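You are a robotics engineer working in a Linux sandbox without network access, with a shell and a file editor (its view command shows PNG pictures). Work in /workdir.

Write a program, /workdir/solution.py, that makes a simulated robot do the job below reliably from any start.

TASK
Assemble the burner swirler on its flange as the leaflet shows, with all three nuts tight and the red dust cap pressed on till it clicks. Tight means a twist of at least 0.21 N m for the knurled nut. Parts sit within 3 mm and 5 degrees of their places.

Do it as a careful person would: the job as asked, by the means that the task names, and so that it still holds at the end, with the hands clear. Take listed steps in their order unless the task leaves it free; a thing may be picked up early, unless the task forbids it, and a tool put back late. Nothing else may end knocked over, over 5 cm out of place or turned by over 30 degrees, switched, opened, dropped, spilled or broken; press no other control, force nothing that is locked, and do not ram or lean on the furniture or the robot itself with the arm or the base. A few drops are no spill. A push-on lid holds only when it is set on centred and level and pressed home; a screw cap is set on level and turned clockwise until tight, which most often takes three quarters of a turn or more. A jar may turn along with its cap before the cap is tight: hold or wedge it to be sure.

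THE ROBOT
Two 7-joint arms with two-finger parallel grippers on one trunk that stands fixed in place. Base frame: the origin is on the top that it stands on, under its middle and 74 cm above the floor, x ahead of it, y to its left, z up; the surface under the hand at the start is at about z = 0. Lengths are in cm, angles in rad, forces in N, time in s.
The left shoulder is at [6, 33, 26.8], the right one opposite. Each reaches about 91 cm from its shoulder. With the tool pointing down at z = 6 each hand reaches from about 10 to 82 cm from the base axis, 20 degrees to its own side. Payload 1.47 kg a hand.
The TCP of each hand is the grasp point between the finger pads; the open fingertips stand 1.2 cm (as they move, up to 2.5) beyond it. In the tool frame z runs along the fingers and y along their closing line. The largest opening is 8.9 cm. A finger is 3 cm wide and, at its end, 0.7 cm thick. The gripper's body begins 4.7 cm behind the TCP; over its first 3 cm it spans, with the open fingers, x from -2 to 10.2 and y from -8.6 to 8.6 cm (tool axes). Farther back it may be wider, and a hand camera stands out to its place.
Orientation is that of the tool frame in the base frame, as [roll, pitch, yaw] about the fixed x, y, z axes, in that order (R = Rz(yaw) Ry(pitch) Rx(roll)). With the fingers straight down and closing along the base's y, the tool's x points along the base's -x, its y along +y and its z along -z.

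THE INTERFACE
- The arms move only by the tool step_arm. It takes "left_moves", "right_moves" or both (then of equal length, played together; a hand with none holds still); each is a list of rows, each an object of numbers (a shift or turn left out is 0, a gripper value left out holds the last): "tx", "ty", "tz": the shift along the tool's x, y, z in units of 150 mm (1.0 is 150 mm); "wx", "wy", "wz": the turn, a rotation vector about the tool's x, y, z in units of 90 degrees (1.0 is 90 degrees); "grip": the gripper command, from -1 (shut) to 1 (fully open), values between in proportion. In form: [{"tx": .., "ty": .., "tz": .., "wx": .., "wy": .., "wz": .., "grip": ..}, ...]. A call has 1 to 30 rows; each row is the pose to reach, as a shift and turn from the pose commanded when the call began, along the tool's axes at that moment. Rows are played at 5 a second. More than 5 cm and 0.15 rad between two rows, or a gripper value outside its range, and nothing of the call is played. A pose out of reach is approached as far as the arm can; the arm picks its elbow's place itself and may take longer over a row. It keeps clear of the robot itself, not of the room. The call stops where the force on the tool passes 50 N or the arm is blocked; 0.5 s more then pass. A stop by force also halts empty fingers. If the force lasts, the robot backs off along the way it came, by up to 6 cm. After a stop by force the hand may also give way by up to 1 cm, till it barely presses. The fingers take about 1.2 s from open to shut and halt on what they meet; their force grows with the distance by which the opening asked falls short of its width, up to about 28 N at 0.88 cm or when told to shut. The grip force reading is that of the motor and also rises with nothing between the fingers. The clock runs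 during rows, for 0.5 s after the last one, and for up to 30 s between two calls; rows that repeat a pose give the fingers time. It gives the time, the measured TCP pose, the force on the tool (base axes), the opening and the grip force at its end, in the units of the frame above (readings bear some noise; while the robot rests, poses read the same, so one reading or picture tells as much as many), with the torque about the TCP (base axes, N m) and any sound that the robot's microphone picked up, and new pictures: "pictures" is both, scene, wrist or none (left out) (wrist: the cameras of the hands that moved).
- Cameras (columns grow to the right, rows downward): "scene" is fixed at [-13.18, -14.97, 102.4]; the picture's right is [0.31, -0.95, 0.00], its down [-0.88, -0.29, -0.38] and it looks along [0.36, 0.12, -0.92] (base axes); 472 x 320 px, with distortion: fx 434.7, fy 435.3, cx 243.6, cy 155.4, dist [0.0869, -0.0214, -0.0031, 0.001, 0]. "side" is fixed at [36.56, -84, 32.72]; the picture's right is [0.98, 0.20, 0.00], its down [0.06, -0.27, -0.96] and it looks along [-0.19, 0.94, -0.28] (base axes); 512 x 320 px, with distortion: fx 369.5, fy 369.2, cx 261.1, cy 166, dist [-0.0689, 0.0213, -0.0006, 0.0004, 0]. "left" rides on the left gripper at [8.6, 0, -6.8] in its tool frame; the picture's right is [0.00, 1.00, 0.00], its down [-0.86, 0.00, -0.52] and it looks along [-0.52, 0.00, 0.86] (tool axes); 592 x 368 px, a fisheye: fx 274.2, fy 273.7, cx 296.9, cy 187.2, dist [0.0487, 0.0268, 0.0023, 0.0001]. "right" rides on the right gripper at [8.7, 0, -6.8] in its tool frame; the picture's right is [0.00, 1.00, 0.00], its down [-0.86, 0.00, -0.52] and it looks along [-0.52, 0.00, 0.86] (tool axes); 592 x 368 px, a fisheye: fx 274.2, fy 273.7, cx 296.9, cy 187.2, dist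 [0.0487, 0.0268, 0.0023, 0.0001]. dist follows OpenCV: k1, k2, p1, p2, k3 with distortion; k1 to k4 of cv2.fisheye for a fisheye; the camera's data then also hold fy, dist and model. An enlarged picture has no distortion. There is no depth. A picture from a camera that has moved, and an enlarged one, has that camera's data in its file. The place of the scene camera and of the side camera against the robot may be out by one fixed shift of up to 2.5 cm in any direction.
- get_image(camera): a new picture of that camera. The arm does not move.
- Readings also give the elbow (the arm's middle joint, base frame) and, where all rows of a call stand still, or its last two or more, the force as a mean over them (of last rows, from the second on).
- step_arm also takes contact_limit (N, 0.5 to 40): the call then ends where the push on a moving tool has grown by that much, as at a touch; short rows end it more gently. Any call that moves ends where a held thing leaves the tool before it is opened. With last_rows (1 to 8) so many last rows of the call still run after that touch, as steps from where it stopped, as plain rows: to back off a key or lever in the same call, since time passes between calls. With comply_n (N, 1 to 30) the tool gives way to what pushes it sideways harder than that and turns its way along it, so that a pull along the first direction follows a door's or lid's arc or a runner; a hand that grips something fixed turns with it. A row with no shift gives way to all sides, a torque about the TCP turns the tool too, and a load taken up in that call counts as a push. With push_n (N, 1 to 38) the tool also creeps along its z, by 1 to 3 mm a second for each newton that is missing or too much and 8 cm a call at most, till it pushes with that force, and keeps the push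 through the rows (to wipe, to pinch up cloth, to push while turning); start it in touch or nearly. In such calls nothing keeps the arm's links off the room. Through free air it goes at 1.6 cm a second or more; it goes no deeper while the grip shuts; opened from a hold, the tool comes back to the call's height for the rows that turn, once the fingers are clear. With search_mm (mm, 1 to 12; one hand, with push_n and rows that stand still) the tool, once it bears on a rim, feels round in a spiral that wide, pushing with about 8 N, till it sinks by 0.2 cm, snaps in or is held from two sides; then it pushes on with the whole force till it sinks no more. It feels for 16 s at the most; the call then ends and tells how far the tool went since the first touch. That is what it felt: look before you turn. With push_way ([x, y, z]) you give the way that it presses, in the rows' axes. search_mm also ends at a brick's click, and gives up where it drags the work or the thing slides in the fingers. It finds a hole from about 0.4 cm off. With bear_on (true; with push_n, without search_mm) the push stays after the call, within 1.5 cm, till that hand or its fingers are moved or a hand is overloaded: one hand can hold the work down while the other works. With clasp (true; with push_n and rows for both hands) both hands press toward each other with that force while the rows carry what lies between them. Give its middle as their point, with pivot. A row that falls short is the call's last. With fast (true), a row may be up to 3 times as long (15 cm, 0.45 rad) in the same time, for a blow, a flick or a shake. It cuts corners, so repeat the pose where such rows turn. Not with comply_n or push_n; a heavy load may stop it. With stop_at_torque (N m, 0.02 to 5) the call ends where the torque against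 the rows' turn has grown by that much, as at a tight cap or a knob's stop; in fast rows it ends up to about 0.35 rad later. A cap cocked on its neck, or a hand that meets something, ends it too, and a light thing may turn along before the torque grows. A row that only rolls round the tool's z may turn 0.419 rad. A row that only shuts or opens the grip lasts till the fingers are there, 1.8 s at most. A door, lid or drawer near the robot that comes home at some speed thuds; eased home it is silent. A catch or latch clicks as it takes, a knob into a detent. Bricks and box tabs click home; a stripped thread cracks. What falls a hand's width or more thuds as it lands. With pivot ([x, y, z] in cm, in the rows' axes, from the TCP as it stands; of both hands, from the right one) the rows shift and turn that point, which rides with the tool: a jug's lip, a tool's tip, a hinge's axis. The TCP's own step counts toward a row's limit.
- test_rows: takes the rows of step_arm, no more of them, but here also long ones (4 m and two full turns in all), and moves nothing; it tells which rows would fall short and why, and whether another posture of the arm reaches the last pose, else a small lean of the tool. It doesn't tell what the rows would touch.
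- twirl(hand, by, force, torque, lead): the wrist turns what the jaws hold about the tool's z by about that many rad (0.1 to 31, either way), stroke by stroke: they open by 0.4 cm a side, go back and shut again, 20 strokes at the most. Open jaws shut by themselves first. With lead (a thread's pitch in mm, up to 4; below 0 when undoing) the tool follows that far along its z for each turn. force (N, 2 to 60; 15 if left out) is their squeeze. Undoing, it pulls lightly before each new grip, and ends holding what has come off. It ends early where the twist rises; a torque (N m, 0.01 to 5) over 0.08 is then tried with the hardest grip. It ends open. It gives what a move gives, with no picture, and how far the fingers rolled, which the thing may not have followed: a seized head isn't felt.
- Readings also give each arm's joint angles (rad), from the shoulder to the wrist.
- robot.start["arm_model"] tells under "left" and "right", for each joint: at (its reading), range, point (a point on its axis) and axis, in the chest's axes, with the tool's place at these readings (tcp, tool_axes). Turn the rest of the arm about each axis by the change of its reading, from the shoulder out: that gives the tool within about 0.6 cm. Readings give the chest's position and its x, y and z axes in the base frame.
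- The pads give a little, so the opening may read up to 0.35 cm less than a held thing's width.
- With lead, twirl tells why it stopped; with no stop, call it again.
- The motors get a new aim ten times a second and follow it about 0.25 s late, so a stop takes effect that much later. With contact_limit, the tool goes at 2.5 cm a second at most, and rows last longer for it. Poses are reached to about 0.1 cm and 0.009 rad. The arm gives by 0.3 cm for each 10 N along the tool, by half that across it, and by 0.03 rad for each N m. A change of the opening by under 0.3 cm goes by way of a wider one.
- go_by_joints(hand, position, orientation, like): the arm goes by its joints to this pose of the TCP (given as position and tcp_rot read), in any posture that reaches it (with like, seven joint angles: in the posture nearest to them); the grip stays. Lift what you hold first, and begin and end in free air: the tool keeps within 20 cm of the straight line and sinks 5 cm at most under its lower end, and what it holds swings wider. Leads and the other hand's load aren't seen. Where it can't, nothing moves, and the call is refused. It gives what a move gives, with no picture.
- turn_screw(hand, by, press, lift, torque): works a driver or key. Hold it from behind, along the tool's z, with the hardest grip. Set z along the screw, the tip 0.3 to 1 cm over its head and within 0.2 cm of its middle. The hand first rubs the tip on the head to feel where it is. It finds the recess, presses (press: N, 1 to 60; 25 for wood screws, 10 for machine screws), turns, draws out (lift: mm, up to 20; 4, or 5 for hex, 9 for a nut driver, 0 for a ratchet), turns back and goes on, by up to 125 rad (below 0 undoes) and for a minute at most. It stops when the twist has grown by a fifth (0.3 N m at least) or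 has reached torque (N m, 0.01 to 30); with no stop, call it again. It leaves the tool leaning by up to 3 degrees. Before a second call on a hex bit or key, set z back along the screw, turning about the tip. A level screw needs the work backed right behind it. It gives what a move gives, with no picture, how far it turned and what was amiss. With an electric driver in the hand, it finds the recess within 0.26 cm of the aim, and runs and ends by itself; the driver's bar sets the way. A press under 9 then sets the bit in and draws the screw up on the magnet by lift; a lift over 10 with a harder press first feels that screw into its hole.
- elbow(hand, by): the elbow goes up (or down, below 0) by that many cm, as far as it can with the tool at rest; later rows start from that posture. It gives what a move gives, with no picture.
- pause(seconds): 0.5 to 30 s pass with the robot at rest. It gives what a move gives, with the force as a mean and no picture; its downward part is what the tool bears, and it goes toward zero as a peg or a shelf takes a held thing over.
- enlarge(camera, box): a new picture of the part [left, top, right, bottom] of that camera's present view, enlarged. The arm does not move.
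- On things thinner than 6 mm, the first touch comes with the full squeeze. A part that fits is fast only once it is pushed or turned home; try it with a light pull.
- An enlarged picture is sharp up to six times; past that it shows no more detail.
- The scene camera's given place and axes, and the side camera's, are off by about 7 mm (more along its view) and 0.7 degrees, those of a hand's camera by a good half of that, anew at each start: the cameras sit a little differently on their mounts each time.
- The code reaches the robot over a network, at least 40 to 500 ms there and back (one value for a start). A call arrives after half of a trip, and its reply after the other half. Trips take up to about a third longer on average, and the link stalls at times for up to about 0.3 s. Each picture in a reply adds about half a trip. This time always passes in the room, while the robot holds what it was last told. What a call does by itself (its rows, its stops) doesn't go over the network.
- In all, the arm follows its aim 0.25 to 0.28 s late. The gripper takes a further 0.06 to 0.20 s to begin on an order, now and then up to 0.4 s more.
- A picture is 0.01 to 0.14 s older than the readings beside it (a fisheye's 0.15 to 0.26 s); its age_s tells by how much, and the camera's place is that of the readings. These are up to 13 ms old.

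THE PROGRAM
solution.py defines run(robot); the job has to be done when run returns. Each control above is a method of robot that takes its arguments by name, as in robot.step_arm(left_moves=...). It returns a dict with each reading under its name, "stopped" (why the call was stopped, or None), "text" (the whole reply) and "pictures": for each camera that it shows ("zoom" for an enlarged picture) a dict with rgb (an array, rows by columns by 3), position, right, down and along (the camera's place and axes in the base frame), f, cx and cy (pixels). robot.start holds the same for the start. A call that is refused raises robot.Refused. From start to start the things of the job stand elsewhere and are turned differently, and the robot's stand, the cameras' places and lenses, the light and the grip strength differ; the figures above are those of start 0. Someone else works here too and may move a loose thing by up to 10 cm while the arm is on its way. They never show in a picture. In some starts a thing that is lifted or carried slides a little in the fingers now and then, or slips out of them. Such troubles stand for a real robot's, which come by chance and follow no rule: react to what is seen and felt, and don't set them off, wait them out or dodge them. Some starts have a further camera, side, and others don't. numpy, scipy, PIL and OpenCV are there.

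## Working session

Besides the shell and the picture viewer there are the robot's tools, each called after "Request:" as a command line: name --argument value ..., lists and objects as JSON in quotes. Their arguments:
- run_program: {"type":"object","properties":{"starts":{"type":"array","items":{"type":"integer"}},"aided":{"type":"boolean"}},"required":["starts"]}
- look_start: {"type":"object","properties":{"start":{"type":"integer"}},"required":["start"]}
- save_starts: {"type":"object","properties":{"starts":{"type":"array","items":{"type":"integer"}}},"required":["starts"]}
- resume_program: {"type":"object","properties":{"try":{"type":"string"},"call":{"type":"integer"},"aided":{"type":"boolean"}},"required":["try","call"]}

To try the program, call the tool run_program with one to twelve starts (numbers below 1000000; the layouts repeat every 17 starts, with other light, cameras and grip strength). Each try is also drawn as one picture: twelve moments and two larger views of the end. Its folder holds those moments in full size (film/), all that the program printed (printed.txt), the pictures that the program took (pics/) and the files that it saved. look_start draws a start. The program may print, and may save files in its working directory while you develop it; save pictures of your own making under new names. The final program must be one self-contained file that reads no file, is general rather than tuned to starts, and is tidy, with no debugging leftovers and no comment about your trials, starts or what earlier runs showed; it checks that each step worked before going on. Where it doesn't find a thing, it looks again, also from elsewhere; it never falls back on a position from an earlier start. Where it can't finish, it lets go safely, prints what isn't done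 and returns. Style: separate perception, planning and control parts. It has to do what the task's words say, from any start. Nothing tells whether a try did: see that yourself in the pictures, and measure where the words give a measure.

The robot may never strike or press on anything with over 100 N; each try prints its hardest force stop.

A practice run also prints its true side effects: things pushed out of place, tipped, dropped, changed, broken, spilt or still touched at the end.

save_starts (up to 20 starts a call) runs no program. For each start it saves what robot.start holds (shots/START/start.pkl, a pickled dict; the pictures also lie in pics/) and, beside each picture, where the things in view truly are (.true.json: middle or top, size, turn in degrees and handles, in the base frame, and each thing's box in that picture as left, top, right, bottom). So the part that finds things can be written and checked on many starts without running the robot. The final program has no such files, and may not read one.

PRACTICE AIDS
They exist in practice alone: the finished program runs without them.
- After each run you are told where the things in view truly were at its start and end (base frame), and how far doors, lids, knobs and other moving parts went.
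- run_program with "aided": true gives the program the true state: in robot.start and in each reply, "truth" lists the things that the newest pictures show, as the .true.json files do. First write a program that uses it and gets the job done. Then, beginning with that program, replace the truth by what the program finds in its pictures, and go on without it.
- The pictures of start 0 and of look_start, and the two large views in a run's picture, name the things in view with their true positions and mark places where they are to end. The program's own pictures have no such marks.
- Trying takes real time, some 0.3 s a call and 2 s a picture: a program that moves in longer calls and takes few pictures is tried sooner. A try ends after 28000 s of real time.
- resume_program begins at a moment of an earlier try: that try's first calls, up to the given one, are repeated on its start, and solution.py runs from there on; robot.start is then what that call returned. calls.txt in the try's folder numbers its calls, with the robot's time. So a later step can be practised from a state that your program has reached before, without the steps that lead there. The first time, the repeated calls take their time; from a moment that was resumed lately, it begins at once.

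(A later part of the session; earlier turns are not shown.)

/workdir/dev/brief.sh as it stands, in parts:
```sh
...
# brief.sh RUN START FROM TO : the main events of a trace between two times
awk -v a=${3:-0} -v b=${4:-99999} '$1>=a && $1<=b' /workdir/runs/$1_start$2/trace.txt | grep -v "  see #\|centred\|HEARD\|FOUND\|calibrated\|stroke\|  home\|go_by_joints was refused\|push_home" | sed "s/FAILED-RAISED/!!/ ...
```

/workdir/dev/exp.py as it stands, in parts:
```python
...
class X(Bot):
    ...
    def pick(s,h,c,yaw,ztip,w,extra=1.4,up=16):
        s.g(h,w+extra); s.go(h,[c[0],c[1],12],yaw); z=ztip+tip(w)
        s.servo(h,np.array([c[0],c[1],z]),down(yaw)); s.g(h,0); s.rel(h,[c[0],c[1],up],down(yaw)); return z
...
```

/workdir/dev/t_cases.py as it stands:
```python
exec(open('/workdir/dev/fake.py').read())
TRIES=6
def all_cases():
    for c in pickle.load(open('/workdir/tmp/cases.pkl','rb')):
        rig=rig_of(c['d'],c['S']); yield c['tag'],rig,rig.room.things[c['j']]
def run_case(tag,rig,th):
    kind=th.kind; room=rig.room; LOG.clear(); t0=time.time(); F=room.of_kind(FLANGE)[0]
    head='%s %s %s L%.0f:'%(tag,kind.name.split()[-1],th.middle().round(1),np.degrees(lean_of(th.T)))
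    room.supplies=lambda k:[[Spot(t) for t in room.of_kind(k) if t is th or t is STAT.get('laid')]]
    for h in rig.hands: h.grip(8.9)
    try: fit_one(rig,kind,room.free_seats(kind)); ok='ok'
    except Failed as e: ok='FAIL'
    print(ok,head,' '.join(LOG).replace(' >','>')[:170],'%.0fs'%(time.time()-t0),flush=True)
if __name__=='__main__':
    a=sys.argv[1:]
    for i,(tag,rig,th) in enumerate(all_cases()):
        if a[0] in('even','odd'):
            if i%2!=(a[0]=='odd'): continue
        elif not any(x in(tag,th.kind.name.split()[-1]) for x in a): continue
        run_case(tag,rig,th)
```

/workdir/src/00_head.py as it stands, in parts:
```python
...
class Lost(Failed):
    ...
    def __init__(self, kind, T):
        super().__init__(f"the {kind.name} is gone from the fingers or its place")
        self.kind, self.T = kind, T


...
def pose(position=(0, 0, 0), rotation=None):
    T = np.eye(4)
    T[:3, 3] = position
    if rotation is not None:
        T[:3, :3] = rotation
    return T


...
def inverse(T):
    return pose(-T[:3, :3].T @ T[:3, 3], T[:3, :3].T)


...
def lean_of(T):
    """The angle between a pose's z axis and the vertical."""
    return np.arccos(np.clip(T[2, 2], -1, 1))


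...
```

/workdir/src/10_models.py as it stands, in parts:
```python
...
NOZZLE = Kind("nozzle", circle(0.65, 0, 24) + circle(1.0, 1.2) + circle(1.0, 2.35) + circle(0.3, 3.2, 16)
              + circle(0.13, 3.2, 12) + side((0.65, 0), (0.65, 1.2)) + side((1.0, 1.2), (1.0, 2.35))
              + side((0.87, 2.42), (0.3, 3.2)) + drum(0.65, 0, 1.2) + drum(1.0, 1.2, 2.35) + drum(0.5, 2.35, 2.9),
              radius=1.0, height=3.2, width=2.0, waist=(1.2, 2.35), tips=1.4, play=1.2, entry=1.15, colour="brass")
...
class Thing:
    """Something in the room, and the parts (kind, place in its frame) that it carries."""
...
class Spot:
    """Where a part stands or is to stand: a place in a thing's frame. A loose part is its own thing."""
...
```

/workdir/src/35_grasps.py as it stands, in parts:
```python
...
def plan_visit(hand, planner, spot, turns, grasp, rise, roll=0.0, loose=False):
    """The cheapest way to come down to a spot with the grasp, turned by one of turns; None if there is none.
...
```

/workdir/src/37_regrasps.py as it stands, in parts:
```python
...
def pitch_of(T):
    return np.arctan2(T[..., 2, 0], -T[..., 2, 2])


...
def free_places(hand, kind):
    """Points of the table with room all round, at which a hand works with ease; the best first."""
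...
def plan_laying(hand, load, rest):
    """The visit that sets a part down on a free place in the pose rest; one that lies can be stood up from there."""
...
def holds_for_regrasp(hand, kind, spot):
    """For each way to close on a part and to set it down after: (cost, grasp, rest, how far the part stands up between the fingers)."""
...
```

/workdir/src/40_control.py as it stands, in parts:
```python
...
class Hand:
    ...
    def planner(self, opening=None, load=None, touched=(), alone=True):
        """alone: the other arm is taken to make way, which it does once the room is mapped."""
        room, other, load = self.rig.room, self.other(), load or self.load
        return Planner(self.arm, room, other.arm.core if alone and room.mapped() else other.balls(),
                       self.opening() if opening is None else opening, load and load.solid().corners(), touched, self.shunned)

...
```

View /workdir/tmp/a.png

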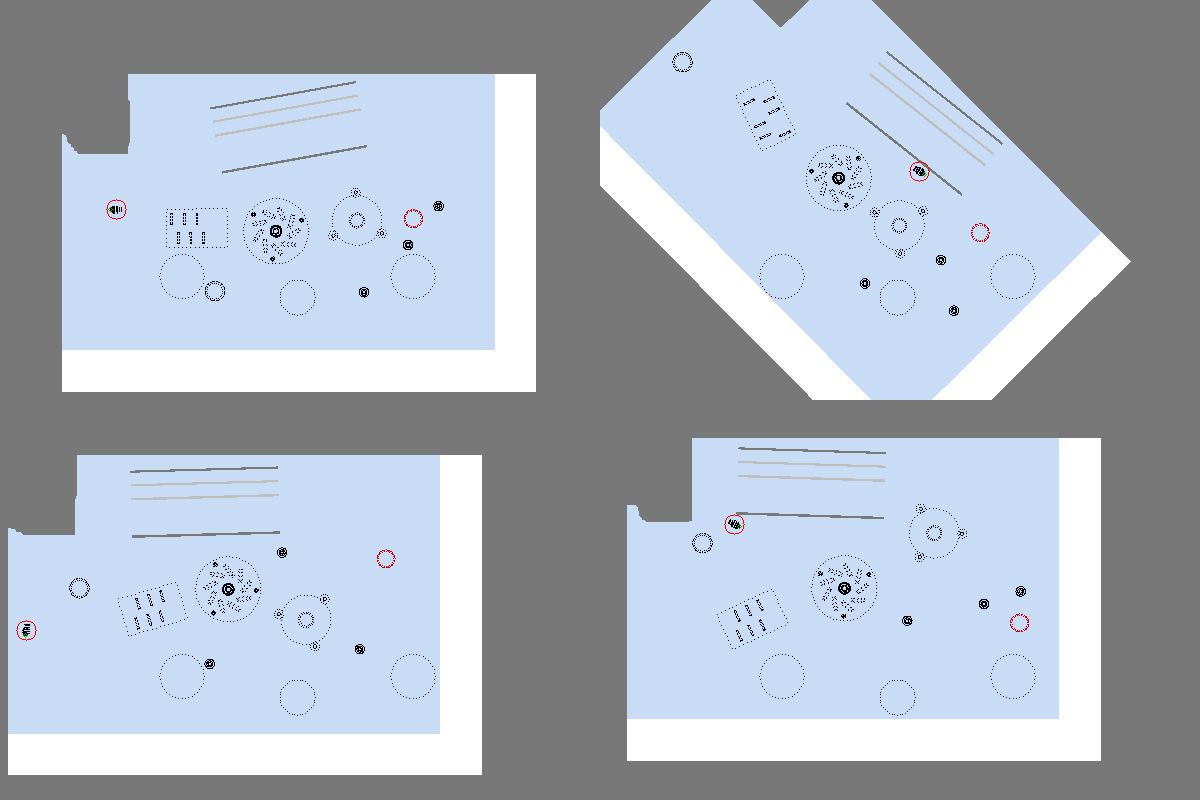

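```bash
cd /workdir; cat > tmp/t.py <<'EOF'
exec(open('/workdir/dev/t_cases.py').read().split("if __name__")[0])
for tag,rig,th in all_cases():
    if tag=='27.0.19' and th.kind is NOZZLE:
        print(th.T[:3,2]); spot=Spot(th)
        for h in rig.hands:
            for cost,grasp,rest,depth in sorted(holds_for_regrasp(h,NOZZLE,spot),key=lambda x:x[0])[:7]:
                P=h.planner(3.2,touched=[th]); pick=plan_visit(h,P,spot,[pose()],grasp,depth+5,loose=True); lay=plan_laying(h,Thing(NOZZLE,inverse(grasp)),rest) if pick else 0
                print(h.name,'%.1f'%cost,'pitch %.0f -> %.0f L%.0f'%(np.degrees(pitch_of(th.T@grasp)),np.degrees(pitch_of(rest@grasp)),np.degrees(lean_of(rest))),pick and '%.1f'%pick.cost,lay and (round(lay.cost,1),lay.spot.pose()[:2,3]))
            print(len(free_places(h,NOZZLE)),free_places(h,NOZZLE)[:60:8,:2].round(0).tolist())
EOF
OMP_NUM_THREADS=1 python3 tmp/t.py
```

```text
[-0.01  1.   -0.  ]
left 27.0 pitch 2 -> 2 L90 1.9 (np.float64(1.5), array([47.81, 36.  ]))
left 27.0 pitch 2 -> 3 L90 2.6 (np.float64(1.2), array([47.81, 36.  ]))
left 27.0 pitch 10 -> 10 L90 1.3 (np.float64(1.2), array([47.81, 36.  ]))
left 27.1 pitch 10 -> 10 L90 3.2 (np.float64(1.9), array([41.  , 35.19]))
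left 27.2 pitch 18 -> 17 L90 1.5 (np.float64(1.0), array([47.81, 36.  ]))
left 27.3 pitch 18 -> 18 L90 8.1 (np.float64(1.7), array([41.  , 35.19]))
left 27.3 pitch -5 -> -5 L90 2.4 (np.float64(1.4), array([47.81, 37.6 ]))
160 [[43.0, 34.0], [52.0, 37.0], [46.0, 31.0], [46.0, -38.0], [46.0, -41.0], [46.0, 22.0], [40.0, -47.0], [55.0, 37.0]]
right 27.0 pitch 2 -> 2 L90 None 0
right 27.0 pitch 2 -> 3 L90 None 0
right 27.0 pitch 10 -> 10 L90 None 0
right 27.1 pitch 10 -> 10 L90 None 0
right 27.2 pitch 18 -> 17 L90 None 0
right 27.3 pitch 18 -> 18 L90 None 0
right 27.3 pitch -5 -> -5 L90 None 0
160 [[46.0, -44.0], [49.0, -35.0], [49.0, -47.0], [37.0, -38.0], [52.0, -29.0], [34.0, -29.0], [43.0, -29.0], [55.0, -35.0]]
```

```bash
cd /workdir; grep -H "left the tool" runs/02[3-7]*/trace.txt | sed 's/runs.//; s/.trace.txt//' | cut -c1-150; grep -H "FAILED-RAISED.*\(gone from\|left the\|slipped\|fallen\)" runs/02[3-7]*/trace.txt | grep -v "put_" | sed 's/runs.//; s/.trace.txt//; s/FAILED-RAISED//; s/is gone from the fingers or its place//' | cut -c1-150
```

```text
023_start15: 605.3 STOPPED go_by_joints stopped (left hand): the held thing left the tool; the commanded pose is now the measured one
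023_start15: 605.3 FAILED-RAISED the left arm was stopped: stopped (left hand): the held thing left the tool; the commanded pose is now the measured o
024_start10: 275.1 STOPPED step_arm stopped in row 1 (left hand): the held thing left the tool; the commanded pose is now the measured one
024_start2: 301.4 STOPPED step_arm stopped in row 2 (left hand): the held thing left the tool; the commanded pose is now the measured one
024_start7: 821.0 STOPPED step_arm stopped in row 2 (right hand): the held thing left the tool; the commanded pose is now the measured one
025_start11: 584.1 STOPPED go_by_joints stopped (left hand): the held thing left the tool; the commanded pose is now the measured one
025_start15: 946.5 STOPPED go_by_joints stopped (left hand): the held thing left the tool; the commanded pose is now the measured one
025_start16: 696.8 STOPPED step_arm stopped in row 1 (right hand): the held thing left the tool; the commanded pose is now the measured one
025_start16: 883.8 STOPPED step_arm stopped in row 2 (left hand): the held thing left the tool; the commanded pose is now the measured one
025_start7: 448.3 STOPPED step_arm stopped in row 3 (left hand): the held thing left the tool; the commanded pose is now the measured one
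026_start31: 290.6 STOPPED go_by_joints stopped (left hand): the held thing left the tool; the commanded pose is now the measured one
027_start3:1766.8 STOPPED go_by_joints stopped (right hand): the held thing left the tool; the commanded pose is now the measured one
027_start3:2324.3 STOPPED step_arm stopped in row 3 (right hand): the held thing left the tool; the commanded pose is now the measured one
027_start3:3004.8 STOPPED go_by_joints stopped (right hand): the held thing left the tool; the commanded pose is now the measured one
027_start5: 230.2 STOPPED step_arm stopped in row 1 (right hand): the held thing left the tool; the commanded pose is now the measured one
027_start6:1049.0 STOPPED step_arm stopped in row 1 (left hand): the held thing left the tool; the commanded pose is now the measured one
027_start7:1407.3 STOPPED step_arm stopped in row 2 (left hand): the held thing left the tool; the commanded pose is now the measured one
027_start7:2106.4 STOPPED go_by_joints stopped (right hand): the held thing left the tool; the commanded pose is now the measured one
023_start15: 605.3  the left arm was stopped: stopped (left hand): the held thing left the tool; the commanded pose is now the measured one ['follow_r
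024_start10: 274.3  the hub cone has left the fingers ['__init__', 'check_load', 'play', 'move']
024_start2: 300.4  the hub cone has left the fingers ['__init__', 'check_load', 'play', 'move']
024_start7: 820.1  the nut has left the fingers ['__init__', 'check_load', 'play', 'move']
025_start11: 584.1  the vane has left the fingers ['__init__', 'check_load', 'follow_route', 'travel']
025_start15: 946.5  the nut has left the fingers ['__init__', 'check_load', 'follow_route', 'travel']
025_start16: 695.9  the hub cone has left the fingers ['__init__', 'check_load', 'play', 'move']
025_start16: 882.8  the nut has left the fingers ['__init__', 'check_load', 'play', 'move']
025_start6: 510.2  the vane has left the fingers ['__init__', 'check_load', 'play', 'move']
025_start7: 447.3  the vane has left the fingers ['__init__', 'check_load', 'play', 'move']
026_start31: 290.6  the vane has left the fingers ['__init__', 'check_load', 'follow_route', 'travel']
026_start32: 318.5  the nozzle has left the fingers ['__init__', 'check_load', 'play', 'move']
027_start0: 643.7  the vane  ['__init__', 'take', 'fetch', 'fit_one']
027_start1: 564.1  the vane  ['__init__', 'stand_aside', 'recover', 'fit_one']
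027_start10: 675.8  the vane  ['__init__', 'stand_aside', 'fetch', 'fit_one']
027_start11: 759.8  the vane  ['__init__', 'take', 'fetch', 'fit_one']
027_start11:1903.7  the nut  ['__init__', 'check_load', 'play', 'move']
027_start16: 402.6  the vane  ['__init__', 'take', 'fetch', 'fit_one']
027_start16: 586.1  the vane  ['__init__', 'take', 'fetch', 'fit_one']
027_start16:1161.0  the nozzle  ['__init__', 'check_load', 'follow_route', 'travel']
027_start3:1766.8  the nozzle  ['__init__', 'check_load', 'follow_route', 'travel']
027_start3:2324.3  the cover  ['__init__', 'check_load', 'play', 'move']
027_start3:3004.8  the copper ring  ['__init__', 'check_load', 'follow_route', 'travel']
027_start5: 230.2  the vane  ['__init__', 'check_load', 'play', 'move']
027_start6: 732.2  the vane  ['__init__', 'take', 'fetch', 'fit_one']
027_start6:1048.2  the hub cone  ['__init__', 'check_load', 'play', 'move']
027_start7: 499.6  the vane  ['__init__', 'take', 'fetch', 'fit_one']
027_start7:1407.3  the nozzle  ['__init__', 'check_load', 'play', 'move']
027_start7:1918.8  the nut  ['__init__', 'check_load', 'follow_route', 'travel']
027_start7:2106.4  the nut  ['__init__', 'check_load', 'follow_route', 'travel']
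```

```bash
cd /workdir; b(){ echo "--$1"; awk -v a=$2 -v b=$3 '$1>=a && $1<=b' runs/027_start$1/trace.txt | grep -v "centred\|HEARD\|FOUND\|SEARCH" | sed "s/FAILED-RAISED/!!/; s/\['[a-z_', ]*\]//; s/  */ /g; s/is gone from the fingers or its place/LOST/; s/yaw.*//" | cut -c1-135; }; b 0 615 690; b 11 735 800;  b 16 365 680; b 6 710 770; b 7 480 540
```

```text
--0
 635.3 see #84 sight/come_down q=0.91 d=[-0.02 0.03 0. ] 
 638.9 see #85 sight/come_down q=0.97 d=[ 0.01 -0. 0. ] 
 640.8 come_down by -2.20 limit 5 -> stop [14.32 8.02 7.95] F [-0.5 0.1 1.4]
 643.7 !! the vane LOST 
 687.8 EXAMINED vane #[90, 91, 92, 93] near [13.79 5.95 3. ] q=0.93 at [13.52 7.36 2.96] lean 0 truth [13.5 7.4 3. ] 0
 687.8 == vane NONE
 687.8 == regrasp vane: right at [13.52 7.36 0.96] lean 0 pitch 48 heading -140 w 0.5 cost 1.0 call 362
--11
 750.4 see #96 sight/come_down q=0.97 d=[-0.03 -0.1 0. ] 
 754.3 see #97 sight/come_down q=0.84 d=[ 0. -0.03 0. ] 
 756.8 come_down by -2.37 limit 5 -> stop [25.02 19.33 4.12] F [-0.1 0.2 0.8]
 759.8 !! the vane LOST 
--16
 392.7 see #47 sight/come_down q=0.91 d=[-0.02 -0.14 0. ] 
 396.9 see #48 sight/come_down q=0.74 d=[0.04 0.05 0. ] 
 399.4 come_down by -2.35 limit 5 -> stop [39.32 22.88 7.26] F [-0.2 -0.4 1.9]
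 402.6 !! the vane LOST 
 454.6 EXAMINED vane #[53, 54, 55, 56] near [41.91 24.11 2.8 ] q=0.93 at [39.17 22.75 2.76] lean 43 truth [39.1 22.7 2.8] 43
 454.6 == vane NONE
 454.6 == regrasp vane: left at [38.21 21.78 1.3 ] lean 43 pitch 3 heading -43 w 0.5 cost 4.9 call 204
 490.5 see #57 sight/come_down q=0.44 d=[ 0.16 -0.09 0. ] 
 490.5 !! the vane is not where it was 
 536.0 EXAMINED vane #[62, 63, 64, 65] near [41.91 24.11 2.8 ] q=0.92 at [39.18 22.74 2.83] lean 43 truth [39.1 22.7 2.8] 43
 536.0 == vane NONE
 536.0 == regrasp vane: left at [38.21 21.79 1.36] lean 43 pitch -5 heading 138 w 0.5 cost 1.7 call 233
 574.6 see #66 sight/come_down q=0.98 d=[-0.03 0. 0. ] 
 578.8 see #67 sight/come_down q=0.87 d=[-0. -0.04 0. ] 
 583.2 come_down by -2.06 limit 5 -> stop [40.44 26.17 6.6 ] F [-2.4 2.3 2. ]
 586.1 !! the vane LOST 
 630.0 EXAMINED vane #[72, 73, 74, 75] near [37.95 24.11 2. ] q=0.93 at [39.15 22.7 2.8 ] lean 42 truth [39.1 22.7 2.8] 43
 630.0 == vane NONE
 630.0 == regrasp vane: left at [38.21 21.75 1.32] lean 42 pitch 10 heading -38 w 0.5 cost 1.4 call 271
 667.6 see #76 sight/come_down q=0.88 d=[-0.28 0.02 0. ] 
 670.7 !! the vane is not where it was 
--6
 721.1 see #96 sight/come_down q=0.87 d=[ 0.05 -0.12 0. ] 
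 724.8 see #97 sight/come_down q=0.77 d=[-0.18 0.21 0. ] 
 729.3 come_down by -2.71 limit 5 -> stop [40.41 15.89 4.08] F [-0.7 0. 0.1]
 732.2 !! the vane LOST 
--7
 481.0 home over -0.04 off [0.03 0.02] F [-3.5 -0.4 6.6] w 0.55
 485.6 see #59 check_seated/put q=1.00 d=[-0.01 0.02 0.1 ] 
 485.6 == vane: right at [22.55 34.88 1.2 ] lean 0 pitch 0 heading -0 cost 2.1 call 239
 491.1 see #60 sight/come_down q=0.69 d=[-0.03 0. 0. ] 
 494.8 see #61 sight/come_down q=0.50 d=[0.01 0.01 0. ] 
 496.9 come_down by -2.99 limit 5 -> stop [22.52 34.99 7.56] F [-1.1 0. 0.3]
 499.6 !! the vane LOST 
```

```bash
cd /workdir; wc -l src/*.py
```

```text
   145 src/00_head.py
   417 src/10_models.py
   240 src/20_perception.py
   193 src/25_survey.py
   135 src/27_loose.py
   221 src/30_planning.py
   119 src/35_grasps.py
   142 src/37_regrasps.py
   227 src/40_control.py
   157 src/50_survey_moves.py
   238 src/60_skills.py
   126 src/70_job.py
  2360 total
```

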